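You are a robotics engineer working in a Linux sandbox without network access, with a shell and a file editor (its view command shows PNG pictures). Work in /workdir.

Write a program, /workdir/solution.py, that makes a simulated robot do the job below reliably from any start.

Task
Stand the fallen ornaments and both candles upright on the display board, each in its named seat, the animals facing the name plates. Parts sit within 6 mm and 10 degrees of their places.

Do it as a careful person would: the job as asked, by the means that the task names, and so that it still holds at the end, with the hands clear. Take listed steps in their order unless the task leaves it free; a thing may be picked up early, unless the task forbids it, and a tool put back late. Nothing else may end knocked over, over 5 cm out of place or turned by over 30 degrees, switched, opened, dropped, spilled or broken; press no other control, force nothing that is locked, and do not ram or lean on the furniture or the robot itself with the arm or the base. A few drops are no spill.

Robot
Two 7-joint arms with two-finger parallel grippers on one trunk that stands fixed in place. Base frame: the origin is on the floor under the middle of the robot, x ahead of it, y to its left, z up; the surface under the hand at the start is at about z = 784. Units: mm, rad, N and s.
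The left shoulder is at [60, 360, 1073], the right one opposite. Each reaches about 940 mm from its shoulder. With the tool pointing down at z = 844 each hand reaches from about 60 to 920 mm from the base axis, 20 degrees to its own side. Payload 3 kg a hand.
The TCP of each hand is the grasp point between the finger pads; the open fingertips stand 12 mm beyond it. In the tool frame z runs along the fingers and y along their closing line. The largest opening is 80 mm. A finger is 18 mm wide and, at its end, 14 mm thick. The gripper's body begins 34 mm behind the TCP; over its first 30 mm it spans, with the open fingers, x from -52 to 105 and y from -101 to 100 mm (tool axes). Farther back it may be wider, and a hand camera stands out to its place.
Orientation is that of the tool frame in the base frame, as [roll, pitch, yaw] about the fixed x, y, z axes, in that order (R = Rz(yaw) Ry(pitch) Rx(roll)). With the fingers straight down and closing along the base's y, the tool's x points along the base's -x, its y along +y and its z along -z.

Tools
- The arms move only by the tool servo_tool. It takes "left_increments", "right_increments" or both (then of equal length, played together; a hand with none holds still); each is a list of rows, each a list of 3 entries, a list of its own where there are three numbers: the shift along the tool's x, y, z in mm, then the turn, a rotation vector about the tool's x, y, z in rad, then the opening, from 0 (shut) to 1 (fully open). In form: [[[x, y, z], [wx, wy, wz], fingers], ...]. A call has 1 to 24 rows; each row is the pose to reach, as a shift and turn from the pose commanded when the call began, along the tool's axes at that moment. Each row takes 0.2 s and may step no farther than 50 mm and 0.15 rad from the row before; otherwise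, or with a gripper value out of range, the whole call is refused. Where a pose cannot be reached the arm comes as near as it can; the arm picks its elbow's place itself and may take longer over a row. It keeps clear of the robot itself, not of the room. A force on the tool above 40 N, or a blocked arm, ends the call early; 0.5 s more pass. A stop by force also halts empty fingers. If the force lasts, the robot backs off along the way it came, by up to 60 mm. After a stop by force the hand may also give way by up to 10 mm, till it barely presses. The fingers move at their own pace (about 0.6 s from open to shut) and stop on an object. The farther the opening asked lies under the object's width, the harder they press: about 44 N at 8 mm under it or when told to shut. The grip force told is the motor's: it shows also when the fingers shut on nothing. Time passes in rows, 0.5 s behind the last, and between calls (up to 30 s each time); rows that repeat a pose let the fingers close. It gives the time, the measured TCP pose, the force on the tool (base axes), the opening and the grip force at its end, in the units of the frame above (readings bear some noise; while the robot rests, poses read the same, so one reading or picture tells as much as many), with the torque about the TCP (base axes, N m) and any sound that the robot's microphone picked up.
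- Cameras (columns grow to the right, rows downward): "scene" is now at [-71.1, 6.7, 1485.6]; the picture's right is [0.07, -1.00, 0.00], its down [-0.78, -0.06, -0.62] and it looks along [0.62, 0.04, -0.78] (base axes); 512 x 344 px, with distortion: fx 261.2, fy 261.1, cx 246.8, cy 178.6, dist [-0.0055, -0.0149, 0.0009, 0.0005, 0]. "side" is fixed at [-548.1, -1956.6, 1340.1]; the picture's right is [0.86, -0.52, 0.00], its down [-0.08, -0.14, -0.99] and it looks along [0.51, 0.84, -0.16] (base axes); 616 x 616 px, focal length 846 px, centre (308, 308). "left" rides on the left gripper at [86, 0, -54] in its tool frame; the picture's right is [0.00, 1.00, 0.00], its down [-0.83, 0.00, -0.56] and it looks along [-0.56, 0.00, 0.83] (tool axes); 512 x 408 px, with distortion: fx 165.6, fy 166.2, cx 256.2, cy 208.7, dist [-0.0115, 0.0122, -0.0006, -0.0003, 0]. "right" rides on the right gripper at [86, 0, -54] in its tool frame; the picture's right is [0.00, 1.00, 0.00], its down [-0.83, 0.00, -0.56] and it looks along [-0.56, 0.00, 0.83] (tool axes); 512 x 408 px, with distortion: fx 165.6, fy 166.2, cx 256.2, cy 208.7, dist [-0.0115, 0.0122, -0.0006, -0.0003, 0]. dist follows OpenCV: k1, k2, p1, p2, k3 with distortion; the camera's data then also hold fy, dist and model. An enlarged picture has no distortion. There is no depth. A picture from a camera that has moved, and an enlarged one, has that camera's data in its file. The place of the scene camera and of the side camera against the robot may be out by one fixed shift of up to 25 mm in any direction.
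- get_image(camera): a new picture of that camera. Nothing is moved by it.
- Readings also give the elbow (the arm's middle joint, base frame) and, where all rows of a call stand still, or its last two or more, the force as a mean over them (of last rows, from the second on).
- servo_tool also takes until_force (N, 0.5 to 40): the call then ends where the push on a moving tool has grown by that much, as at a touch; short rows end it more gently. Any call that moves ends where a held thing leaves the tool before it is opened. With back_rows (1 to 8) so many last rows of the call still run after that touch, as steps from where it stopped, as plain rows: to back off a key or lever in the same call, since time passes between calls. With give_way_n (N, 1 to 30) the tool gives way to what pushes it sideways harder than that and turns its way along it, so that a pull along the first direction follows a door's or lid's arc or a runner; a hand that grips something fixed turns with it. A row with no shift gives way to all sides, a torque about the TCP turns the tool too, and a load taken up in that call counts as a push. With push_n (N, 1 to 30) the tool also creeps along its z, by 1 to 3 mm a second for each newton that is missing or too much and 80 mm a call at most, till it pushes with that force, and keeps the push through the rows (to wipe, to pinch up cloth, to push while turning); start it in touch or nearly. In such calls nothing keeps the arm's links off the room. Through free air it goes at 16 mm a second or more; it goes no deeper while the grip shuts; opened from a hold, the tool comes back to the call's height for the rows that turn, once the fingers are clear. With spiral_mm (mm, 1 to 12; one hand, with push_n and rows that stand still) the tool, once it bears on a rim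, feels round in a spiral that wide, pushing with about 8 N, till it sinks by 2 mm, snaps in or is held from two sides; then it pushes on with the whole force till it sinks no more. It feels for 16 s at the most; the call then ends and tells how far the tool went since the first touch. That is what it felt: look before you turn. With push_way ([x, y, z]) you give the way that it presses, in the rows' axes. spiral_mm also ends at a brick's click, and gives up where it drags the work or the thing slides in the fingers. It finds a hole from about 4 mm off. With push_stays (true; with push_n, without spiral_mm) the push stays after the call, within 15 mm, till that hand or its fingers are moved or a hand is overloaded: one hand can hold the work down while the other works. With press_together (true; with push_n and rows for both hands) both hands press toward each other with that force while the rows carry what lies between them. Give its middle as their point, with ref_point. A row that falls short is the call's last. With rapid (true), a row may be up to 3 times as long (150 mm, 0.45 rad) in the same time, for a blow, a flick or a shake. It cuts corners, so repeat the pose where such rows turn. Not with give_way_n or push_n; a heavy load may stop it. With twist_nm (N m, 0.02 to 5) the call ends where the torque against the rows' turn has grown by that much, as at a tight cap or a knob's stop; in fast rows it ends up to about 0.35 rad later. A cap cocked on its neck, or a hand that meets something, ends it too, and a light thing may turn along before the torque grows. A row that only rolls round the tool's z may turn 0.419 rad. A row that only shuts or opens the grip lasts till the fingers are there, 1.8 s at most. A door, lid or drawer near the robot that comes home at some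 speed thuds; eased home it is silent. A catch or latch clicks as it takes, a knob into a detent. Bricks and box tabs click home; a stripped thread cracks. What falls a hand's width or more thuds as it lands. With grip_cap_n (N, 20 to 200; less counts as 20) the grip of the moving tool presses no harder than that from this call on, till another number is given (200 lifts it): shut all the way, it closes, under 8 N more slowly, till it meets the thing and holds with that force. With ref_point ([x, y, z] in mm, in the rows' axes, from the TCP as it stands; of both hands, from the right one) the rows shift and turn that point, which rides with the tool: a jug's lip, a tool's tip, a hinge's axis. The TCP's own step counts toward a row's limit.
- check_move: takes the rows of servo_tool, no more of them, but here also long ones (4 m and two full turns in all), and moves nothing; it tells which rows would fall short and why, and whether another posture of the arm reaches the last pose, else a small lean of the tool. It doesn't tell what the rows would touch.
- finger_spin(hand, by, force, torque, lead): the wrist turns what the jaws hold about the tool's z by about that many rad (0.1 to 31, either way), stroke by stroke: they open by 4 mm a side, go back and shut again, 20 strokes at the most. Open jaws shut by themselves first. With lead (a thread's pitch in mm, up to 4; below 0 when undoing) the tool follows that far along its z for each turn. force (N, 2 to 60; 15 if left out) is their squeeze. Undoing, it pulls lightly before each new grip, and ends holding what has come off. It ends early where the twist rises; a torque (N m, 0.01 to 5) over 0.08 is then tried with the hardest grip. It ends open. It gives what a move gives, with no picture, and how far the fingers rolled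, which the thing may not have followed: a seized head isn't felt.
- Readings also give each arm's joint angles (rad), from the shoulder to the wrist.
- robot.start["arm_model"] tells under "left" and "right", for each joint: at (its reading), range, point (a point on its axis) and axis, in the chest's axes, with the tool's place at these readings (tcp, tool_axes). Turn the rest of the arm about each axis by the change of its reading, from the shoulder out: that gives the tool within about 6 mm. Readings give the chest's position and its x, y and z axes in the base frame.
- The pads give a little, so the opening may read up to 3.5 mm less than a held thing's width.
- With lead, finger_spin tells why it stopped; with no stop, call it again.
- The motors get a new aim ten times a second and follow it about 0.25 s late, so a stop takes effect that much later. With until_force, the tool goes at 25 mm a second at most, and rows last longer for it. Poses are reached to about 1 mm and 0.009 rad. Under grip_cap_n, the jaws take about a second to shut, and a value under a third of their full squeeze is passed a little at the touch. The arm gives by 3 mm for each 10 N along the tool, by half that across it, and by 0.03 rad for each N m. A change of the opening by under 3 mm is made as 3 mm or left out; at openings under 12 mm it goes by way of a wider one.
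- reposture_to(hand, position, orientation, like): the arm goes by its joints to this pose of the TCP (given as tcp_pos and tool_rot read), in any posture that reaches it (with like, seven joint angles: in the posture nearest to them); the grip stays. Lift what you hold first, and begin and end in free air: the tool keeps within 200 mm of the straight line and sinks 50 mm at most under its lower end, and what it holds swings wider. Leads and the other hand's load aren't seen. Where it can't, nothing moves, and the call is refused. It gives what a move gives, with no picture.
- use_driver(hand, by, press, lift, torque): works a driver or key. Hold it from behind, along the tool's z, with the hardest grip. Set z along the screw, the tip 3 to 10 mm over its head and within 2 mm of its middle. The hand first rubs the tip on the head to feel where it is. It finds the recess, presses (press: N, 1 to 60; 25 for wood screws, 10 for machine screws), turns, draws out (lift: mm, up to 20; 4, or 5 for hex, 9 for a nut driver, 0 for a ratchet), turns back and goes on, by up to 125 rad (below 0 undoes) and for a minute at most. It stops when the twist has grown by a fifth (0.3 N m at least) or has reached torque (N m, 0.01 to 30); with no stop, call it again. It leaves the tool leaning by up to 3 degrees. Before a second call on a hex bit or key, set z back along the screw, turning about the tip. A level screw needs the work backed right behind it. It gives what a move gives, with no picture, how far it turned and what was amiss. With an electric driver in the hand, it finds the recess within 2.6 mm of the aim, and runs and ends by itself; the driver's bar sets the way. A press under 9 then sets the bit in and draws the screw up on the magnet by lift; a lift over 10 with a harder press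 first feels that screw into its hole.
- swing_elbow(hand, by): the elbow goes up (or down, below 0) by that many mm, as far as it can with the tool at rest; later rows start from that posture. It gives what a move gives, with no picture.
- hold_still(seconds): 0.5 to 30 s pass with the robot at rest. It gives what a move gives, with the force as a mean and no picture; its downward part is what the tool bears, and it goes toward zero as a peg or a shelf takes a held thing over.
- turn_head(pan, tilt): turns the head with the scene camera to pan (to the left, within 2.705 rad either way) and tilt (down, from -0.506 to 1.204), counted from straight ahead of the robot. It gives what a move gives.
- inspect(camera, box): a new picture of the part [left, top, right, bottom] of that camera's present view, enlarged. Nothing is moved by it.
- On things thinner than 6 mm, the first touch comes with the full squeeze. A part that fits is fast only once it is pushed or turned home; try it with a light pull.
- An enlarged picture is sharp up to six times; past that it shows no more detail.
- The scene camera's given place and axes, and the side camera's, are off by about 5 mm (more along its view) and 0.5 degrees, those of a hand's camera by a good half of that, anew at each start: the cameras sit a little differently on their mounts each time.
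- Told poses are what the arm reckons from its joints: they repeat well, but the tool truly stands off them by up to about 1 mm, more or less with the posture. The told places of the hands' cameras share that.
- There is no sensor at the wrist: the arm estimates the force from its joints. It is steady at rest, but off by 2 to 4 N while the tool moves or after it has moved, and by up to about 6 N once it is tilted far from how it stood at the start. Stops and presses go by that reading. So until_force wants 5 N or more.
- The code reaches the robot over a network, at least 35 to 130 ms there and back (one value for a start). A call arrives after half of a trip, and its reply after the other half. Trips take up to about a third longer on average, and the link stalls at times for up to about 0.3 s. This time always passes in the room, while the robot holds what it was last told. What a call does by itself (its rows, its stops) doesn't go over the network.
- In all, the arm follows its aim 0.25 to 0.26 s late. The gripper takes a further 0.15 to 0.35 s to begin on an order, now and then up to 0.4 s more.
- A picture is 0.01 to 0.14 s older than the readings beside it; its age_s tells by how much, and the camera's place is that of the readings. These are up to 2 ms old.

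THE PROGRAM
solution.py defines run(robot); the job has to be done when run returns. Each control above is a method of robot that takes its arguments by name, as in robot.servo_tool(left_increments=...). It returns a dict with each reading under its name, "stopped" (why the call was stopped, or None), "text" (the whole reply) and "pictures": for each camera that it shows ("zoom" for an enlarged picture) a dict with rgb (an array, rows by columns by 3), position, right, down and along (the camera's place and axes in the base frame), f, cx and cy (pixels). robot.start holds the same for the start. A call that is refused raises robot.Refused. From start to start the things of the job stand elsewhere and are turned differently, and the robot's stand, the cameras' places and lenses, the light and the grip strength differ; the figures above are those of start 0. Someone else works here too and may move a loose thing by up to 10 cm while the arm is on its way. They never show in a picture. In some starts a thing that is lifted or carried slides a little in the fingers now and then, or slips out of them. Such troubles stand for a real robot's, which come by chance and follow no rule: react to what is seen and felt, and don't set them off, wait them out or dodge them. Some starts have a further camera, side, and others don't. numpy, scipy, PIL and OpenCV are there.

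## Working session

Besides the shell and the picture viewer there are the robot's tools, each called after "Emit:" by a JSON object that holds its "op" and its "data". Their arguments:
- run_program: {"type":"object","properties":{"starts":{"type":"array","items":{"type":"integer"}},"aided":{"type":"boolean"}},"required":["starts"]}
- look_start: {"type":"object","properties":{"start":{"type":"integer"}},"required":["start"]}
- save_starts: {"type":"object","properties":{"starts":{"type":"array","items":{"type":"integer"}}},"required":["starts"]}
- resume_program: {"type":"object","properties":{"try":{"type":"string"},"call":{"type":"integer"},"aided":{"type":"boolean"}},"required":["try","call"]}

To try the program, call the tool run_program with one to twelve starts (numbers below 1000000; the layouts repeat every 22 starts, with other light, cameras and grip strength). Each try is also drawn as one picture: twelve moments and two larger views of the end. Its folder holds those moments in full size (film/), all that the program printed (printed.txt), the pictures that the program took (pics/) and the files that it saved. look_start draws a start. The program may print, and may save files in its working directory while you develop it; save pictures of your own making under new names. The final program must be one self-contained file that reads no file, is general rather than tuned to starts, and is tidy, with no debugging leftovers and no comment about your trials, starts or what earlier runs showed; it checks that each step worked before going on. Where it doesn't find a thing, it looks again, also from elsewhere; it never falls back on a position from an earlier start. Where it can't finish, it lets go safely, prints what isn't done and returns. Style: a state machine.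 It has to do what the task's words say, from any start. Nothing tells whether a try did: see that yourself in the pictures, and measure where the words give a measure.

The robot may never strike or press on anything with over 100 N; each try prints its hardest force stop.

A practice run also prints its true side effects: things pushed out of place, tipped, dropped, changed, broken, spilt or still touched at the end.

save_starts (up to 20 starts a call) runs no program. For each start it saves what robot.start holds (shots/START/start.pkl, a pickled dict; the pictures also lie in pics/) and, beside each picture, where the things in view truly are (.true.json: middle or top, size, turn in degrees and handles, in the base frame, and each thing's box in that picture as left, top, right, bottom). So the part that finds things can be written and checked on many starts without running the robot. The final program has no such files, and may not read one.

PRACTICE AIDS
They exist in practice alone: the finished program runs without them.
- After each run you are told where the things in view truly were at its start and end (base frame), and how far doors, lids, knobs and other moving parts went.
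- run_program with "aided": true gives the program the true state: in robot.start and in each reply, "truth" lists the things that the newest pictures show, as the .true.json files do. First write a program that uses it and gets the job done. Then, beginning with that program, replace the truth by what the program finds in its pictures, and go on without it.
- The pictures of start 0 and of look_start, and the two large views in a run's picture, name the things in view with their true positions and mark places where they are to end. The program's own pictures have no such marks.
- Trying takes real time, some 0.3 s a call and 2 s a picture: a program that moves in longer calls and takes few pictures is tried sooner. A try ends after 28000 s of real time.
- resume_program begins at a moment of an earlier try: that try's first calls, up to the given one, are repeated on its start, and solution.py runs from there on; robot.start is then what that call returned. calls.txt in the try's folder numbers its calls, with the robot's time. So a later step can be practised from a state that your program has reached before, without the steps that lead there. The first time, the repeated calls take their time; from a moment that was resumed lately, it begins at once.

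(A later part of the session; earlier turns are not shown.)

```bash
cd /workdir && cat src/30_arm.py src/40_hand.py
```

```text
# ------------------------------------------------------- the robot's own body

OPENING = 80.0
PAD_MIDDLE = 3.0
WRIST_BALLS = np.array([(0, 0, -135, 46), (0, 0, -175, 46), (0, 0, -210, 47), (42, 55, -140, 30),
                        (42, -55, -140, 30), (0, 80, -120, 16), (0, -80, -120, 16)], float)


class Gripper:
    """The hand's outline in its tool frame, for one opening."""

    known = {}

    def __init__(self, opening):
        half, same = opening / 2, np.eye(4)
        fingers = [(side, low, high) for side in (same, pose(turn(Z, 180))) for low, high in (
            ((-9, half, -7), (9, half + 14, 12)),
            ((-10, half + 3, -15), (10, half + 20, -7)),
            ((-10.5, half + 3, -34), (10.5, half + 26.5, -15)))]
        palm = [(same, (-20, -101, -46), (20, 101, -34))]
        body = [(same, (-25, -102, -114), (25, 102, -46)),
                (same, (-53, -16, -84), (-25, 16, -41)),
                (pose(turn(Y, -34), (90.5, 0, -64.5)), (-12.5, -16, -16), (12.5, 16, 16)),
                (pose(turn(Y, -21), (52, 0, -82)), (-30, -7, -7), (30, 7, 7))]
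        self.in_view = Boxes(fingers + palm)
        self.boxes = Boxes(fingers + palm + body)
        self.points = np.pad(self.boxes.edge_points(26), ((0, 0), (0, 1)))
        self.fine_points = np.pad(self.boxes.edge_points(6), ((0, 0), (0, 1)))

    @classmethod
    def at(cls, opening):
        opening = round(float(np.clip(opening, 0, OPENING)))
        if opening not in cls.known:
            cls.known[opening] = cls(opening)
        return cls.known[opening]


class Obstacles:
    """Boxes and balls that a hand, its arm and its load have to keep clear of."""

    def __init__(self, boxes, balls):
        self.boxes = Boxes(boxes)
        self.balls = np.vstack(list(balls) + [[(0, 0, -1e4, 0)]])

    def near(self, balls, reach=60):
        centres, radii = balls[..., :3].reshape(-1, 3), balls[..., 3:].reshape(-1, 1)
        low, high = (centres - radii).min(0) - reach, (centres + radii).max(0) + reach
        inside = ((self.balls[:, :3] + self.balls[:, 3:] > low) & (self.balls[:, :3] - self.balls[:, 3:] < high)).all(1)
        inside[-1] = True
        return self.balls[inside]

    def hide(self, eye, points):
        return screened(eye, points, self.balls) | self.boxes.cut(eye, points, 0)

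    def ball_gap(self, balls):
        """Clearance of each set of balls (n, k, 4)."""
        to_boxes = (self.boxes.distance(balls[..., :3]) - balls[..., 3]).min(1)
        return np.minimum(to_boxes, ball_gaps(balls, self.near(balls)))

    def hand_gap(self, tools, opening):
        """Clearance of the gripper and its wrist at each tool pose (n, 4, 4)."""
        gripper = Gripper.at(opening)
        points = move_balls(tools, gripper.points)
        near = self.near(points)
        to_balls = (gripper.boxes.distance(apply(inverse(tools), near[:, :3])) - near[:, 3]).min(1)
        to_boxes = self.boxes.distance(points[..., :3]).min(1)
        return np.minimum(np.minimum(to_balls, to_boxes), self.ball_gap(move_balls(tools, WRIST_BALLS)))


class Arm:
    """Kinematics and rough outline of one arm, from the robot's arm model."""

    REST = np.array([0, -0.3, 0, 2.2, 0, 1.2, -0.4])
    STIFFNESS = np.array([0.05, 0.1, 0.6, 0, 0.15, 0, 0.02])
    ELBOW_STRETCHED = 0.64

    def __init__(self, model, chest):
        self.at = np.array(model["at"])
        self.low, self.high = np.array(model["range"]).T
        self.low[3] = self.ELBOW_STRETCHED
        self.points = apply(chest, model["point"])
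        self.axes = unit(model["axis"]) @ chest[:3, :3].T
        self.tool = chest @ pose(Rotation.from_matrix(np.array(model["tool_axes"]).T).as_matrix(), model["tcp"])
        self.cross = np.array([np.cross(np.eye(3), axis) for axis in self.axes])
        self.shoulder = self.points[1]
        self.column = np.array([(*(self.shoulder - Z * drop), radius)
                                for drop, radius in ((0, 125), (110, 70), (190, 75), (270, 100))])
        upper, elbow, wrist = self.points[2], self.points[3], self.points[4]
        back = self.axes[4] * np.sign(self.axes[4] @ (elbow - wrist))
        inward = -self.axes[5] * np.sign(self.shoulder[1])
        balls = [(2, self.shoulder + (upper - self.shoulder) * t, 66) for t in (0.45, 0.75)]
        balls += [(3, elbow + self.axes[3] * side, 62) for side in (-50, 50)]
        balls += [(4, wrist + back * along + inward * side, radius) for along, side, radius in (
            (330, 0, 62), (270, 0, 60), (215, 15, 60), (165, 60, 50), (115, 82, 44), (65, 88, 46),
            (0, 78, 55), (0, 30, 56), (0, 0, 54))]
        self.link = np.array([link for link, _, _ in balls])
        self.balls = np.array([(*centre, radius) for _, centre, radius in balls])

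    def links(self, joints):
        """Motion of each link from the model's posture: (n, 7, 4, 4) for joints (n, 7)."""
        angle = (joints - self.at)[..., None, None]
        steps = np.zeros(joints.shape + (4, 4))
        steps[..., :3, :3] = np.eye(3) + np.sin(angle) * self.cross + (1 - np.cos(angle)) * (self.cross @ self.cross)
        steps[..., :3, 3] = self.points - np.einsum("nkij,kj->nki", steps[..., :3, :3], self.points)
        steps[..., 3, 3] = 1
        for k in range(1, 7):
            steps[:, k] = steps[:, k - 1] @ steps[:, k]
        return steps

    def outline(self, joints):
        """Tool poses and the balls of the links."""
        links = self.links(joints)
        own = links[:, self.link]
        balls = np.tile(self.balls, (len(joints), 1, 1))
        balls[..., :3] = np.einsum("nkij,kj->nki", own[..., :3, :3], self.balls[:, :3]) + own[..., :3, 3]
        return links[:, 6] @ self.tool, balls

    def refine(self, tools, joints, rounds, relax):
        """Damped least squares from the given joints; returns the joints and which of them arrived."""
        joints = joints.copy()
        for k in range(rounds):
            links = self.links(joints)
            now = links[:, 6] @ self.tool
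            error = np.hstack([(tools[:, :3, 3] - now[:, :3, 3]) / 300,
                               rotvec(tools[:, :3, :3] @ np.swapaxes(now[:, :3, :3], 1, 2))])
            axes = np.einsum("nkij,kj->nki", links[..., :3, :3], self.axes)
            points = np.einsum("nkij,kj->nki", links[..., :3, :3], self.points) + links[..., :3, 3]
            jacobian = np.concatenate([np.cross(axes, now[:, None, :3, 3] - points) / 300, axes], 2)
            pull = np.zeros_like(joints)
            if relax and k < rounds - 6:
                pull = 0.6 * self.STIFFNESS * (self.REST - joints)
                pull += np.maximum(0, self.low + 0.4 - joints) - np.maximum(0, joints - self.high + 0.4)
            rest = error - np.einsum("nki,nk->ni", jacobian, pull)
            solved = np.linalg.solve(np.swapaxes(jacobian, 1, 2) @ jacobian + 1e-3 * np.eye(6), rest[..., None])
            step = pull + (jacobian @ solved)[..., 0]
            step *= np.minimum(1, 0.5 / np.maximum(np.abs(step).max(1, keepdims=True), 1e-9))
            joints = np.clip(joints + step, self.low + 0.08, self.high - 0.08)
        return joints, np.linalg.norm(error, axis=1) < 0.003

    def postures(self, tools):
        """Several postures for each tool pose (n, k, 7) and their costs (n, k), infinite where there is none."""
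        seeds = np.array([(0, 0.1, 0, 2.0, q5, 1.2, q7) for q5 in (-1.2, 1.2) for q7 in (-2.6, -0.8, 1.0)])
        seeds = np.tile(seeds, (len(tools), 1, 1))
        wrist = apply(tools, (0, 0, -200)) - self.shoulder
        seeds[..., 0] = np.arctan2(wrist[:, 1], wrist[:, 0])[:, None] * self.axes[0, 2]
        joints, found = self.refine(np.repeat(tools, seeds.shape[1], 0), seeds.reshape(-1, 7), 32, True)
        return joints.reshape(seeds.shape), np.where(found, self.awkwardness(joints), np.inf).reshape(seeds.shape[:2])

    def awkwardness(self, joints):
        slack = np.minimum(joints - self.low, self.high - joints)
        return (self.STIFFNESS * (joints - self.REST) ** 2 + 20 * np.maximum(0, 0.4 - slack) ** 2).sum(-1)

    def follow(self, joints, tools):
        """Joints along a run of tool poses, or None where the arm cannot follow."""
        path, found = self.refine(tools, np.tile(joints, (len(tools), 1)), 14, False)
        return path if found.all() else None


# -------------------------------------------------------------------- motion

TRAVEL_MARGIN = 22.0
FREE_GAP = 18.0
TOUCH_N, PULL_N, FIRM_N, GRIP_N = 7.0, 15.0, 14.0, 40.0


class Hand:
    """One arm with its gripper: readings, planned travel and guarded straight moves."""

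    def __init__(self, cell, name):
        start = cell.robot.start
        self.cell, self.name = cell, name
        self.arm = Arm(start["arm_model"][name], pose(np.array(start["chest axes"]).T, start["chest position"]))
        self.fingers = min(1.0, start[name + "_width"] / OPENING)
        self.load = self.grasp = None
        self.travelled, self.shunned = 0.0, np.zeros((0, 7))
        self.random = np.random.default_rng(0)
        joints, costs = self.arm.postures(hanging((310, math.copysign(420, self.arm.shoulder[1]), 1080))[None])
        self.home = joints[0, costs[0].argmin()]

    def reading(self, key):
        return self.cell.readings[f"{self.name}_{key}"]

    @property
    def tool(self):
        return pose(Rotation.from_euler("xyz", self.reading("tool_rot")).as_matrix(), self.reading("tcp_pos"))

    @property
    def joints(self):
        return np.array(self.reading("joint angles"))

    @property
    def width(self):
        return self.reading("width")

    @property
    def other(self):
        return self.cell.hands[HANDS[1 - HANDS.index(self.name)]]

    @property
    def load_pose(self):
        return self.tool @ inverse(self.grasp.tool)

    @property
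    def lost_load(self):
        return self.load is not None and self.width < 0.5 * self.load.shape.least_width

    def load_balls(self):
        """The balls of the held thing in the tool frame."""
        return move_balls(inverse(self.grasp.tool), self.load.shape.balls) if self.load else None

    def solid(self, joints=None, opening=None, gripper=True):
        """Boxes and balls of this arm, as an obstacle to the other one."""
        tools, links = self.arm.outline((self.joints if joints is None else joints)[None])
        balls = [links[0], self.arm.column, move_balls(tools[0], WRIST_BALLS)]
        if not gripper:
            return [], balls
        if self.load:
            balls.append(move_balls(tools[0], self.load_balls()))
        return Gripper.at(self.width if opening is None else opening).boxes.moved(tools[0]), balls

    def gap(self, joints, obstacles, opening, load=None):
        """Clearance of the whole arm and of a load (balls in the tool frame) at each posture."""
        tools, links = self.arm.outline(joints)
        gap = np.minimum(obstacles.hand_gap(tools, opening), obstacles.ball_gap(links))
        gap = np.minimum(gap, ball_gaps(move_balls(tools, Gripper.at(opening).points[::3]), self.arm.column))
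        if load is not None:
            load = move_balls(tools, load)
            own = [ball_gaps(one[None], np.vstack([arm[:-4], self.arm.column]))[0] for one, arm in zip(load, links)]
            gap = np.minimum(gap, np.minimum(obstacles.ball_gap(load), own))
        return gap

    def way_free(self, a, b, obstacles, margin):
        joints = np.linspace(a, b, int(np.abs(b - a).max() / 0.045) + 2)
        load = self.load_balls()
        return all(self.gap(part, obstacles, self.width, load).min() >= margin
                   for part in (joints[2::5], joints) if len(part))

    def detours(self, start, goal, count, spread):
        """Postures that put the tool above or beside its straight way."""
        mix = np.clip(self.random.uniform(-0.2, 1.2, (count, 1)), 0, 1)
        joints = start + (goal - start) * mix + self.random.normal(0, spread, (count, 7))
        tools = self.arm.outline(np.vstack([start, goal, joints]))[0]
        offsets = self.random.uniform((-200, -120, 0), (80, 120, 300), (count, 3)) * self.random.random((count, 1)) ** 0.7
        tools[2:, :3, 3] = tools[0, :3, 3] + (tools[1, :3, 3] - tools[0, :3, 3]) * mix + offsets
        joints, found = self.arm.refine(tools[2:], joints, 12, False)
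        return joints[found]

    def find_way(self, goal, obstacles):
        """Postures to pass on a clear way to the goal: a lazily checked road map."""
        start, load = self.joints, self.load_balls()
        ends = self.gap(np.array([start, goal]), obstacles, self.width, load)
        margin = min(TRAVEL_MARGIN, ends.min() - 0.25 * abs(ends.min()) - 1)
        if self.way_free(start, goal, obstacles, margin):
            return [goal]
        for count, spread in ((50, 0.05), (120, 0.25), (240, 0.6)):
            nodes = np.vstack([start, goal, self.detours(start, goal, count, spread)])
            gaps = self.gap(nodes, obstacles, self.width, load)
            usable = (gaps > margin + 3) | (np.arange(len(nodes)) < 2)
            nodes, toll = nodes[usable], np.maximum(0, 50 - gaps[usable]) / 100
            height = self.arm.outline(nodes)[0][:, 2, 3]
            toll += (height - height.min()) / (250 if self.load else 1000)
            length = cdist(*[nodes * (1.5, 1.5, 1, 1.2, 0.7, 0.7, 0.4)] * 2) + 0.2 + (toll[:, None] + toll[None]) / 2
            checked = set()
            for _ in range(3 * count):
                total, before = dijkstra(length, indices=0, return_predecessors=True)
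                if not np.isfinite(total[1]):
                    break
                way = [1]
                while way[0] != 0:
                    way.insert(0, before[way[0]])
                for a, b in zip(way, way[1:]):
                    if (a, b) not in checked and not self.way_free(nodes[a], nodes[b], obstacles, margin):
                        length[a, b] = length[b, a] = 0
                        break
                    checked.add((a, b))
                else:
                    return list(nodes[way[1:]])
        raise Trouble(f"no clear way for the {self.name} hand")

    def hop(self, a, b, tool=None):
        """Goes from posture to posture, in pieces so short that the tool stays near the straight line of each."""
        tools = self.arm.outline(np.linspace(a, b, 11))[0]
        places, target = tools[:, :3, 3], tools[-1] if tool is None else tool
        astray = np.linalg.norm(places - np.linspace(places[0], places[-1], 11), axis=1).max()
        if astray < 130 and places[:, 2].min() > places[[0, -1], 2].min() - 30:
            try:
                self.check(self.cell.call("reposture_to", hand=self.name, position=target[:3, 3].tolist(), like=b.tolist(),
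                                          orientation=Rotation.from_matrix(target[:3, :3]).as_euler("xyz").tolist()))
                if departs(self.tool, target, 8, 5):
                    raise Trouble(f"the {self.name} hand did not arrive")
                return
            except Refusal:
                if np.abs(b - a).max() < 0.3:
                    self.line(target)
                    return
        self.hop(a, (a + b) / 2)
        self.hop((a + b) / 2, b, tool)

    def travel(self, goal, tool=None):
        """Goes through free air to a posture. One that it fails to reach is shunned from then on."""
        self.withdraw()
        self.travelled = self.cell.readings["time_s"]
        try:
            way = [self.joints] + self.find_way(goal, self.cell.obstacles(self))
            for a, b in zip(way, way[1:]):
                self.hop(a, b, tool if b is way[-1] else None)
        except Trouble:
            self.shunned = np.vstack([self.shunned, goal])
            raise

    def park(self):
        if np.abs(self.joints - self.home).max() > 0.15:
            self.travel(self.home)

    def check(self, reply):
        if self.lost_load:
            raise Trouble(f"the {self.load.name} slipped out of the {self.name} hand")
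        if reply["stopped"]:
            raise Trouble(reply["stopped"])

    def line(self, target, step=25.0, touch=None):
        """Moves straight to the target. With touch (N) it ends at a touch, and then returns True."""
        options = {"until_force": touch} if touch else {}
        for _ in range(4):
            change = inverse(self.tool) @ target
            shift, spin = change[:3, 3], rotvec(change[:3, :3])
            count = max(1, math.ceil(max(np.linalg.norm(shift) / step, np.linalg.norm(spin) / 0.1)))
            rows = [[(shift * k / count).tolist(), (spin * k / count).tolist(), self.fingers]
                    for k in range(1, min(count, 24) + 1)]
            reply = self.cell.call("servo_tool", **{self.name + "_increments": rows}, **options)
            if touch and "as much as was asked" in (reply["stopped"] or ""):
                self.check({"stopped": None})
                return True
            self.check(reply)
            if not departs(self.tool, target, 3, 2):
                break
        if departs(self.tool, target, 6, 3):
            raise Trouble(f"the {self.name} hand fell short")
        return False

    def feel(self, target, step=4.0):
        """Moves toward the target until a touch that recurs at once. Returns how far it is from the target."""
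        for attempt in range(5):
            before = self.tool
            if not self.line(target, step, TOUCH_N) or (attempt and difference(before, self.tool)[0] < 2):
                break
        return difference(self.tool, target)[0]

    def withdraw(self):
        """Leaves a tight place by the straight ways that have the most room."""
        obstacles, load = self.cell.obstacles(self), self.load_balls()
        for _ in range(4):
            if self.gap(self.joints[None], obstacles, self.width, load)[0] > FREE_GAP:
                return
            tool, options = self.tool, []
            back, inward = -tool[:3, 2], unit((self.arm.shoulder - tool[:3, 3]) * (1, 0.3, 0))
            ways = [Z, Z + 0.4 * inward, Z + inward]
            if load is None or back[2] > 0.3:
                ways += [back, back + Z, 3 * back + Z, back + inward]
            for way, toll in zip(unit(ways), (0, 0.1, 0.2, 0.05, 0.1, 0.1, 0.2)):
                tools = np.array([shifted(tool, way * distance) for distance in (3, 8, 15, 24, 35, 50)])
                path = self.arm.follow(self.joints, tools)
                if path is not None:
                    options.append((np.exp(-self.gap(path, obstacles, self.width, load) / 8).sum() + toll, tools[-1]))
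            if not options:
                return
            self.line(min(options, key=lambda one: one[0])[1], 6, PULL_N)

    def settle(self, target):
        """Moves straight to the target and takes out the error that remains."""
        for _ in range(3):
            if departs(self.tool, target, 0.35, 0.25):
                self.line(target)

    def open(self, opening):
        self.fingers = float(np.clip(opening / OPENING, 0, 1))
        for _ in range(3):
            if abs(self.width - self.fingers * OPENING) > 2:
                self.cell.call("servo_tool", **{self.name + "_increments": [[[0, 0, 0], [0, 0, 0], self.fingers]]})

    def shut(self):
        self.fingers = 0.0
        for _ in range(3):
            self.cell.call("servo_tool", grip_cap_n=GRIP_N, **{self.name + "_increments": [[[0, 0, 0], [0, 0, 0], 0.0]]})
            if self.reading("gripper_force") > FIRM_N:
                break
        return self.width
```

```bash
cd /workdir && cat src/50_camera.py src/52_board.py src/54_finder.py
```

```text
# ------------------------------------------------------------------- cameras

# A tone is (brightness against the picture's median, redness, blueness), all logarithmic: mean and spread.
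TABLE_TONE = np.array([0, 0.01, -0.11])
COLOURS = {
    "ochre": ((-0.3, 0.27, -0.75), (0.5, 0.08, 0.18)), "brown": ((-0.9, 0.43, -0.45), (0.4, 0.09, 0.13)),
    "gold": ((-0.1, 0.25, -0.68), (0.6, 0.12, 0.22)), "orange": ((-0.1, 0.76, -0.85), (0.5, 0.17, 0.2)),
    "green": ((-0.3, -0.42, -0.23), (0.45, 0.09, 0.09)), "slate": ((-0.35, -0.09, 0.05), (0.4, 0.045, 0.05)),
    "black": ((-1.3, -0.02, -0.02), (0.3, 0.07, 0.07)), "white": ((0.4, -0.04, -0.01), (0.45, 0.035, 0.04)),
    "grey": ((-0.4, -0.05, -0.01), (0.4, 0.035, 0.04)), "leaf": ((-0.7, -0.35, -0.6), (0.6, 0.2, 0.3)),
    "pale": ((0.5, 0.01, -0.1), (0.4, 0.06, 0.12))}
OUTWARD_MIXES = {"gold": (0, -1, 2), "pale": (0, 1, -2)}
SURROUNDINGS = (
    ((0, 0.01, -0.1), (0.45, 0.035, 0.045)),      # table and tray
    ((-0.2, 0.22, -0.18), (0.4, 0.08, 0.07)),     # wood
    ((-0.4, -0.2, -0.12), (0.4, 0.06, 0.05)),     # felt
    ((0.5, 0.08, -0.32), (0.4, 0.05, 0.08)),      # name plates
    ((0, 0, -0.2), (1.5, 0.8, 0.8)))              # anything else


def camera_frame(picture):
    axes = np.array([picture["right"], picture["down"], picture["along"]]).T
    return pose(Rotation.from_matrix(axes).as_matrix(), picture["position"])


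class View:
    """An undistorted picture, with the parts of the robot that stood in its way."""

    def __init__(self, camera, picture, boxes, balls):
        self.camera, self.boxes, self.balls = camera, Boxes(boxes), balls
        self.told = camera_frame(picture)
        self.focal, self.middle = picture["f"], np.array([picture["cx"], picture["cy"]]) - 0.5
        self.size = np.array(picture["rgb"].shape[1::-1])
        red, green, blue = np.log(cv2.GaussianBlur(picture["rgb"].astype(np.float32), (0, 0), 0.8) + 10).transpose(2, 0, 1)
        self.tones = np.dstack([(red + green + blue) / 3, red - green, blue - green])
        self.tints = {}

    def tint(self, colour):
        """The chance that each pixel shows this colour and not the surroundings."""
        def likelihood(mean, spread):
            return np.exp(-0.5 * (((tones - mean) / spread) ** 2).sum(2)) / np.prod(spread)

        if colour not in self.tints:
            tones = cv2.resize(self.tones, None, fx=0.5, fy=0.5, interpolation=cv2.INTER_AREA) - self.camera.cast
            tones[..., 0] -= np.median(tones[..., 0])
            tones = np.maximum(tones, (-1.4, -0.7, -0.9))
            own = likelihood(*COLOURS[colour])
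            chance = own / (own + sum(likelihood(*other) for other in SURROUNDINGS))
            self.tints[colour] = cv2.resize(chance.astype(np.float32), tuple(self.size))
        return self.tints[colour]

    @property
    def frame(self):
        return self.told @ self.camera.error

    @property
    def eye(self):
        return self.frame[:3, 3]

    @property
    def distance(self):
        """About how far off the table is in the middle of the picture."""
        return (self.eye[2] - TABLE_HEIGHT - 20) / max(-self.frame[2, 2], 0.4)

    def pixels(self, points):
        seen = apply(inverse(self.frame), points.reshape(-1, 3))
        pixels = seen[:, :2] / np.maximum(seen[:, 2:], 1e-3) * self.focal + self.middle
        return pixels.reshape(points.shape[:-1] + (2,))

    def inside(self, points):
        pixels = self.pixels(points)
        return ((pixels > 1) & (pixels < self.size - 2)).all(-1)

    def sample(self, image, points):
        """The image's values at a grid of points (rows, columns, 3)."""
        pixels = np.clip(self.pixels(points), -9, 9999).astype(np.float32)
        return cv2.remap(image, pixels[..., 0], pixels[..., 1], cv2.INTER_LINEAR, borderMode=cv2.BORDER_REPLICATE)

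    def sees(self, points, screens=()):
        """Which points are in the picture and hidden neither by the robot nor by the given balls."""
        flat, eye = points.reshape(-1, 3), self.eye
        hidden = screened(eye, flat, np.vstack([self.balls, *screens])) | self.boxes.cut(eye, flat, 1.5)
        return (self.inside(flat) & ~hidden).reshape(points.shape[:-1])

    def edges(self, points, normals, reach, mixes):
        """How far along each normal the nearest clear edge lies, and how clear it is (0 to 1).

        Only a rise of a point's mix of the tones counts; where the mix is all zero, any change does.
        """
        pixel = np.linalg.norm(points - self.eye, axis=1).mean() / self.focal
        step = max(0.2, pixel / 2)
        count = math.ceil(reach / step) + 4
        offsets = np.arange(-count, count + 1) * step
        rays = points[:, None] + normals[:, None] * offsets[:, None]
        slopes = ndimage.gaussian_filter1d(self.sample(self.tones, rays), 2, axis=1, order=1) * 5
        strength = np.where(mixes.any(1)[:, None], np.maximum(np.einsum("nsk,nk->ns", slopes, mixes), 0),
                            np.linalg.norm(slopes * (1, 2.5, 2), axis=2))
        best = (strength * np.exp(-0.5 * (offsets / reach) ** 2))[:, 4:-4].argmax(1) + 4
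        before, peak, after = (strength[np.arange(len(points)), best + k] for k in (-1, 0, 1))
        found = offsets[best] + step * np.clip(0.5 * (before - after) / np.minimum(before - 2 * peak + after, -1e-9), -1, 1)
        usable = self.inside(rays[:, [0, -1]]).all(1) & (np.abs(found) < reach)
        return found, np.minimum(peak / 0.15, 1) * usable


class Camera:
    """The head's camera or a hand's, with the error of its mount as far as that is known."""

    def __init__(self, cell, name):
        self.cell, self.name, self.hand = cell, name, cell.hands.get(name)
        self.error, self.cast = np.eye(4), np.zeros(3)
        self.adopt(cell.robot.start["pictures"][name])

    def adopt(self, picture):
        self.mount = inverse(self.hand.tool) @ camera_frame(picture) if self.hand else camera_frame(picture)
        self.focal, self.middle = picture["f"], np.array([picture["cx"], picture["cy"]])
        self.size = np.array(picture["rgb"].shape[1::-1])

    @property
    def frame(self):
        return (self.hand.tool @ self.mount if self.hand else self.mount) @ self.error

    def look(self, balls=None):
        """An enlarged picture of the given balls, or the whole picture."""
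        low, high = np.zeros(2), self.size
        if balls is not None:
            balls = move_balls(inverse(self.frame), np.array(balls, float).reshape(-1, 4))
            rim = (balls[:, None, :3] + balls[:, None, 3:] * np.vstack([np.eye(3), -np.eye(3)])).reshape(-1, 3)
            pixels = np.clip(rim[:, :2] / np.maximum(rim[:, 2:], 5) * self.focal + self.middle, 0, self.size)
            half = self.size * max(1 / 12, (np.ptp(pixels, axis=0) / self.size).max() / 2)
            middle = np.clip((pixels.min(0) + pixels.max(0)) / 2, half, self.size - half)
            low, high = middle - half, middle + half
        reply = self.cell.call("inspect", camera=self.name, box=[int(round(edge)) for edge in (*low, *high)])
        boxes, balls = [], []
        for hand in self.cell.hands.values():
            gripper = Gripper.at(hand.width)
            boxes += (gripper.in_view if hand is self.hand else gripper.boxes).moved(hand.tool)
            balls += hand.solid(gripper=False)[1]
        return View(self, reply["pictures"]["zoom"], boxes, np.vstack(balls))


def sensitivity(frame, points, normals):
    """How far each point moves along its normal for a small twist in the given frame."""
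    normals = normals @ frame[:3, :3]
    return np.hstack([normals, np.cross(apply(inverse(frame), points), normals)])


def robust(offsets, clearness, reach, worth):
    """Weights for the edges of one picture, which together count as so many independent ones."""
    weights = clearness / (1 + (offsets / (0.35 * reach)) ** 2)
    return np.sqrt(weights * min(1.0, worth / max(weights.sum(), 1e-9)))


# --------------------------------------------------------- finding the board

WOOD_RISES, LIGHT_FALLS = np.array([0, 2.0, 0]), np.array([-0.6, 0, 0])


def border(centre, half, is_round=False):
    """Points on the border of a rectangle or circle of the board, with their outward normals."""
    if is_round:
        angles = np.arange(40) * math.pi / 20
        normals = np.column_stack([np.cos(angles), np.sin(angles), 0 * angles])
        return centre + normals * half[0], normals
    sides = [(normal, along * t) for normal, along in ((X, Y), (-X, Y), (Y, X), (-Y, X)) for t in np.linspace(-0.75, 0.75, 10)]
    normals, spread = np.array(sides).transpose(1, 0, 2)
    return centre + (normals + spread) * (*half, 0), normals


def board_edges(board, eye, seats=SEATS):
    """Borders of the name plates and of the felt that shows in the seats: points, normals and kinds of edge."""
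    points, normals, kinds = [], [], []
    for seat in seats:
        rim, outward = border(seat.centre, seat.half, seat.round)
        wall_shows = ((apply(inverse(board), eye) - rim) * outward).sum(1) < 0
        plate, around = border(np.array([PLATE_X, seat.centre[1], PLATE_Z]), PLATE_HALF)
        points += [rim - np.outer(wall_shows, Z * FELT_DEPTH), plate]
        normals += [outward, around]
        kinds += [WOOD_RISES] * len(rim) + [LIGHT_FALLS] * len(plate)
    points, normals = apply(board, np.vstack(points)), np.vstack(normals) @ board[:3, :3].T
    return points, unit(np.cross(np.cross(Z, normals), eye - points)), np.array(kinds)


def match_board(view, near, reach, yaws, cell_size):
    """The board's frame where its drawing fits the picture best, and the correlation there."""
    def grid(half):
        x, y = np.meshgrid(*[np.arange(-n, n + 1) * cell_size for n in (half // cell_size)], indexing="ij")
        return np.dstack([x, y, 0 * x])

    drawn = grid(BOARD_HALF + 14)
    drawing = np.zeros(drawn.shape[:2] + (2,), np.float32)
    drawing[(np.abs(drawn[..., :2]) < BOARD_HALF).all(2)] = (0.4, 0.2)
    for seat in SEATS:
        offset = (drawn - seat.centre)[..., :2] / seat.half
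        drawing[np.linalg.norm(offset, 2 if seat.round else np.inf, axis=2) < 1] = (-0.2, 0)
        drawing[(np.abs(drawn[..., :2] - (PLATE_X, seat.centre[1])) < PLATE_HALF).all(2)] = (0.1, 0.35)
    ground, best = grid(BOARD_HALF + 14 + reach), (-1, None)
    for yaw in yaws:
        frame = near @ pose(turn(Z, yaw))
        points = apply(frame, ground.reshape(-1, 3)).reshape(ground.shape)
        seen = view.inside(points).astype(np.float32)
        tones = view.sample(view.tones, points)
        tones = np.dstack([tones[..., 1], -tones[..., 2] - 0.1]) * seen[..., None]
        product, energy, drawn_energy = (cv2.matchTemplate(a, b, cv2.TM_CCORR) for a, b in (
            (tones, drawing), ((tones ** 2).sum(2), np.ones_like(drawing[..., 0])), (seen, (drawing ** 2).sum(2))))
        scores = product / np.sqrt(np.abs(energy * drawn_energy) + 0.01 * (drawing ** 2).sum() ** 2)
        row, column = np.unravel_index(scores.argmax(), scores.shape)
        if scores.max() > best[0]:
            best = scores.max(), frame @ pose(None, ground[row, column] - drawn[0, 0])
    return best[1], best[0]


def calibrate(board, views, board_play, camera_play, screens=()):
    """Fits the board's frame and the cameras' errors to the edges in all views.

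    A play says how far (mm, then rad) each is expected to be off. Returns the board and the share of edges met.
    """
    cameras = list(dict.fromkeys(view.camera for view in views))
    before = [camera.error for camera in cameras]
    plays = np.concatenate([board_play] + [camera_play] * len(cameras) + [(0.6,) * 3 + (0.0003,) * 3] * len(views))
    first, change = board, np.zeros(len(plays))
    for reach in (8, 5, 3, 2, 2, 1.5):
        rows, wanted, met = [np.diag(1 / plays)], [-change / plays], []
        for number, view in enumerate(views):
            points, normals, kinds = board_edges(board, view.eye)
            seen = view.sees(points, screens)
            if seen.sum() < 20:
                continue
            points, normals = points[seen], normals[seen]
            offsets, clearness = view.edges(points, normals, reach, kinds[seen])
            row = np.zeros((len(points), len(plays)))
            row[:, :6] = sensitivity(board, points, normals)
            own = 6 * (1 + len(cameras) + number)
            for column in (6 + 6 * cameras.index(view.camera), own):
                row[:, column:column + 6] = -sensitivity(view.frame, points, normals)
            offsets -= row[:, own:own + 6] @ change[own:own + 6]
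            weights = robust(offsets, clearness, reach, 80) / 0.3
            rows.append(row * weights[:, None])
            wanted.append(offsets * weights)
            met.append((clearness > 0.5) & (np.abs(offsets) < 1))
        change += np.linalg.lstsq(np.vstack(rows), np.concatenate(wanted), rcond=None)[0]
        board = first @ twist(change[:6])
        for camera, error, part in zip(cameras, before, change[6:].reshape(-1, 6)):
            camera.error = error @ twist(part)
    return board, np.concatenate(met).mean() if met else 0.0


# -------------------------------------------------------- finding the things

LYING_PLAY = np.array([30, 30, 2.5, 0.1, 0.1, 0.5])
STANDING_PLAY = np.array([30, 30, 2.0, 0.004, 0.004, 0.5])
HELD_PLAY = np.array([4, 1.5, 4, 0.08, 0.15, 0.08])
SEATED_PLAY = np.array([5, 5, 3, 0.06, 0.06, 0.15])
NEAR_SEARCH, WIDE_SEARCH = (6, 4, 3, 2, 1.5, 1.2), (12, 9, 6, 4, 3, 2, 1.5, 1.2)


def fit(shape, guess, views, play, screens=(), reaches=NEAR_SEARCH, pivot=None):
    """Moves a thing from the guess until its outline lies on the edges in the views.

    The play says how far it may be off along and about the axes of the pivot (mm, then rad), which
    is its centre unless given. Each view may be shifted a little too, the head's more than a hand's.
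    """
    plays = np.concatenate([play] + [[0.5 if view.camera.hand else 2.5] * 3 for view in views])
    pivot = pose(None, apply(guess, shape.centre)) if pivot is None else pivot
    axes, frame, change = pivot[:3, :3], guess, np.zeros(len(plays))
    for reach in reaches:
        rows, wanted = [np.diag(1 / plays)], [-change / plays]
        for number, view in enumerate(views):
            own = slice(6 + 3 * number, 9 + 3 * number)
            points, normals, mixes = visible_outline(shape, shifted(frame, change[own]), view, screens)
            if len(points) > 10:
                offsets, clearness = view.edges(points, normals, reach, mixes)
                weights = robust(offsets, clearness, reach, 40) / (0.1 + np.linalg.norm(points[0] - view.eye) / 700)
                row = np.zeros((len(points), len(plays)))
                row[:, :6], row[:, own] = sensitivity(shifted(pivot, axes @ change[:3] + change[own]), points, normals), normals
                rows.append(row * weights[:, None])
                wanted.append(offsets * weights)
        change += np.linalg.lstsq(np.vstack(rows), np.concatenate(wanted), rcond=None)[0]
        frame = pivot @ twist(change[:6]) @ inverse(pivot) @ guess
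    return tool_pose(frame[:3, 3], frame[:3, 2], guess[:3, 1]) if shape.discs else frame


def is_upright(frame):
    return frame[2, 2] > math.cos(12 * DEG)


def levelled(frame):
    """The nearest pose that stands exactly upright."""
    return tool_pose(frame[:3, 3], Z, frame[:3, 1])


def fit_resting(shape, guess, views, screens, reaches=NEAR_SEARCH):
    guess, play = (levelled(guess), STANDING_PLAY) if is_upright(guess) else (guess, LYING_PLAY)
    return fit(shape, guess, views, play, screens, reaches)


def visible_outline(shape, frame, view, screens):
    if np.linalg.norm(apply(frame, shape.centre) - view.eye) < shape.radius + 5:
        return np.zeros((3, 0, 3))
    points, normals, parts = shape.outline(frame, view.eye)
    leaves = move_balls(frame, shape.foliage)
    seen = view.sees(points, [*screens, leaves]) & ~view.camera.cell.in_board(points)
    mixes = np.array([OUTWARD_MIXES.get(colour, (0, 0, 0)) for colour in [colour for colour, _ in shape.parts] + ["pale"]])
    return points[seen], normals[seen], mixes[parts[seen]]


def agreement(shape, frame, view, screens=()):
    """How well the picture bears out a pose, from 0 to 1: by edges on the outline and by colour within it."""
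    points, normals, mixes = visible_outline(shape, frame, view, screens)
    if len(points) < 25:
        return 0.0
    slack = max(0.8, np.linalg.norm(points[0] - view.eye) / view.focal)
    offsets, clearness = view.edges(points, normals, 3 * slack, mixes)
    on_edges = np.mean(np.minimum(1, 1.5 * clearness) * np.exp(-0.5 * (offsets / slack) ** 2))
    return float((0.65 * on_edges + 0.35 * colour_match(shape, frame, view, screens, on_edges)) * min(1, len(points) / 70))


def colour_match(shape, frame, view, screens, otherwise):
    """How well the shape's sign colour fills the parts that should have it, and keeps to them."""
    centre, cell_size = apply(frame, shape.centre), shape.radius / 25
    if shape.leafy:
        leaves = apply(frame, shape.foliage[:, :3])
        leaves = leaves[view.sees(leaves)]
        return min(1, 1.5 * view.sample(view.tint(shape.sign), leaves[None]).mean()) if len(leaves) else otherwise
    sight, distance = looking(view.eye, centre), np.linalg.norm(centre - view.eye)
    drawing = sketch(shape, inverse(sight) @ frame, distance / cell_size, 35)
    plane = picture_plane(sight, distance, cell_size, 35)
    seen = view.sees(plane, screens) & ndimage.binary_dilation(drawing, iterations=6)
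    own = np.isin(drawing, [number + 1 for number, (colour, _) in enumerate(shape.parts) if colour == shape.sign]) & seen
    if own.sum() < 30:
        return otherwise
    tint = view.sample(view.tint(shape.sign), plane)
    return math.sqrt(min(1, 1.6 * tint[own].mean())) * (tint[own].sum() + 1) / (tint[seen].sum() + 1)


def picture_plane(sight, distance, cell_size, half):
    """A square grid of points across a sight line."""
    steps = np.arange(-half, half + 1) * cell_size
    plane = np.dstack([*np.meshgrid(steps, steps), np.full((len(steps),) * 2, distance)])
    return apply(sight, plane.reshape(-1, 3)).reshape(plane.shape)


def spots(view, shape):
    """Sight lines to the places where the picture has the shape's sign colour, the strongest first."""
    size = 0.3 * view.focal * (150 if shape.leafy else shape.least_width) / view.distance
    chance = cv2.GaussianBlur(cv2.resize(view.tint(shape.sign), None, fx=0.25, fy=0.25, interpolation=cv2.INTER_AREA), (0, 0), size / 4)
    peaks = np.argwhere((chance == ndimage.maximum_filter(chance, int(size) + 3)) & (chance > 0.15))
    peaks = peaks[np.argsort(-chance[tuple(peaks.T)])]
    rays = np.column_stack([(peaks[:, ::-1] * 4 + 1.5 - view.middle) / view.focal, np.ones(len(peaks))])
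    return unit(rays) @ view.frame[:3, :3].T


def slopes_doubled(image, full):
    """Edge directions with doubled angles, so that their sense does not count; edges of 'full' strength give 1."""
    across, down = (cv2.Sobel(image, cv2.CV_32F, *way).reshape(image.shape[:2] + (-1,)) / 8 for way in ((1, 0), (0, 1)))
    doubled = np.dstack([(across ** 2 - down ** 2).sum(2), (2 * across * down).sum(2)])
    return doubled / (np.linalg.norm(doubled, axis=2, keepdims=True) + full ** 2)


def sketch(shape, local, scale, half):
    """Draws the thing as seen along z: for each pixel, the number of the part that shows (0 for none)."""
    corners = shape.silhouettes(local, 16)[0]
    pieces = [(one[:, 2].mean(), number + 1, one) for number, one in enumerate(corners)]
    pieces += [(0, len(corners) + 2, rim) for rim in shape.disc_rims(local, np.zeros(3))]
    circle = np.array([(math.cos(angle), math.sin(angle), 0) for angle in np.arange(10) * math.pi / 5])
    pieces += [(ball[2], len(corners) + 1, ball[:3] + circle * ball[3]) for ball in move_balls(local, shape.foliage)]
    drawing = np.zeros((2 * half + 1,) * 2, np.uint8)
    for _, number, one in sorted(pieces, key=lambda piece: -piece[0]):
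        pixels = one[:, :2] / np.maximum(one[:, 2:], 5) * scale + half
        cv2.fillConvexPoly(drawing, (pixels * 8).astype(np.int32), number, shift=3)
    return drawing


def slid(frame, anchor, eye, ray, normal):
    """The pose slid across the plane with this normal until its point 'anchor' lies on the sight line."""
    point = apply(frame, anchor)
    return shifted(frame, eye + ray * ((point - eye) @ normal) / (ray @ normal) - point)


def best_matches(view, shape, frames, anchor, normal, screens, count):
    """Slides each pose to where its sketch matches the picture, and returns those that match best.

    The poses start with their anchors on one sight line.
    """
    leafy = shape.leafy
    cell_size, slack = (4.0, 20) if leafy else (2.0, 13)
    half = int((np.linalg.norm(shape.balls[:, :3] - anchor, axis=1) + shape.balls[:, 3]).max() / cell_size) + 5
    middle = apply(np.array(frames), anchor).mean(0)
    sight, distance = looking(view.eye, middle), np.linalg.norm(middle - view.eye)
    plane = picture_plane(sight, distance, cell_size, half + slack)
    seen = view.sees(plane, screens).astype(np.float32)
    blur = max(0.5, 0.4 * cell_size * view.focal / distance)
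    colours = [colour for colour, _ in shape.parts] + [shape.sign] + ["pale"] * bool(shape.discs)
    tints = {colour: view.sample(cv2.GaussianBlur(view.tint(colour), (0, 0), blur), plane) for colour in set(colours)}
    gains = {colour: (tint - 0.35) * seen * (1 if colour == shape.sign else 0.4) for colour, tint in tints.items()}
    tones = view.sample(cv2.GaussianBlur(view.tones, (0, 0), blur), plane) * np.float32((1, 2.5, 2))
    slopes = slopes_doubled(tones, 0.06) * seen[..., None]
    numbers = {colour: np.array([False] + [one == colour for one in colours], np.float32) for colour in gains}
    found = []
    for frame in frames:
        drawing = sketch(shape, inverse(sight) @ frame, distance / cell_size, half)
        body = ((drawing > 0) & (drawing != len(shape.parts) + 1)).astype(np.float32)
        contour = slopes_doubled(cv2.GaussianBlur(body, (0, 0), 0.9), 0.15)
        scores = cv2.matchTemplate(slopes, contour, cv2.TM_CCORR) * (6 if leafy else 1)
        for colour, gain in gains.items():
            scores += cv2.matchTemplate(gain, numbers[colour][drawing], cv2.TM_CCORR)
        row, column = np.unravel_index(scores.argmax(), scores.shape)
        found.append((scores.max(), slid(frame, anchor, view.eye, plane[row + half, column + half] - view.eye, normal)))
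    chosen = []
    for _, frame in sorted(found, key=lambda one: -one[0]):
        if len(chosen) < count and all(departs(frame, other, 8, 14, shape.centre) for other in chosen):
            chosen.append(frame)
    return chosen


def resting_guesses(view, shape, place, ground, screens):
    """The ways for the thing to lie about this place that match the picture best."""
    frames = [slid(shape.resting(turn(Z, yaw) @ rest, Z * ground), shape.sign_centre, view.eye, place - view.eye, Z)
              for rest in shape.rests
              for yaw in range(0, 360 // (shape.folds if abs(rest[2, 2]) > 0.99 and not shape.leafy else 1), 10)]
    return best_matches(view, shape, frames, shape.sign_centre, Z, screens, 6)


def held_guesses(view, shape, believed, pads, screens):
    """The ways for the thing to have swung and slid between the pads that match the picture best."""
    frames = [pads @ pose(turn(Y, swing)) @ inverse(pads) @ believed for swing in range(-40, 41, 8)]
    return best_matches(view, shape, frames, apply(inverse(believed), pads[:3, 3]), pads[:3, 1], screens, 3)
```

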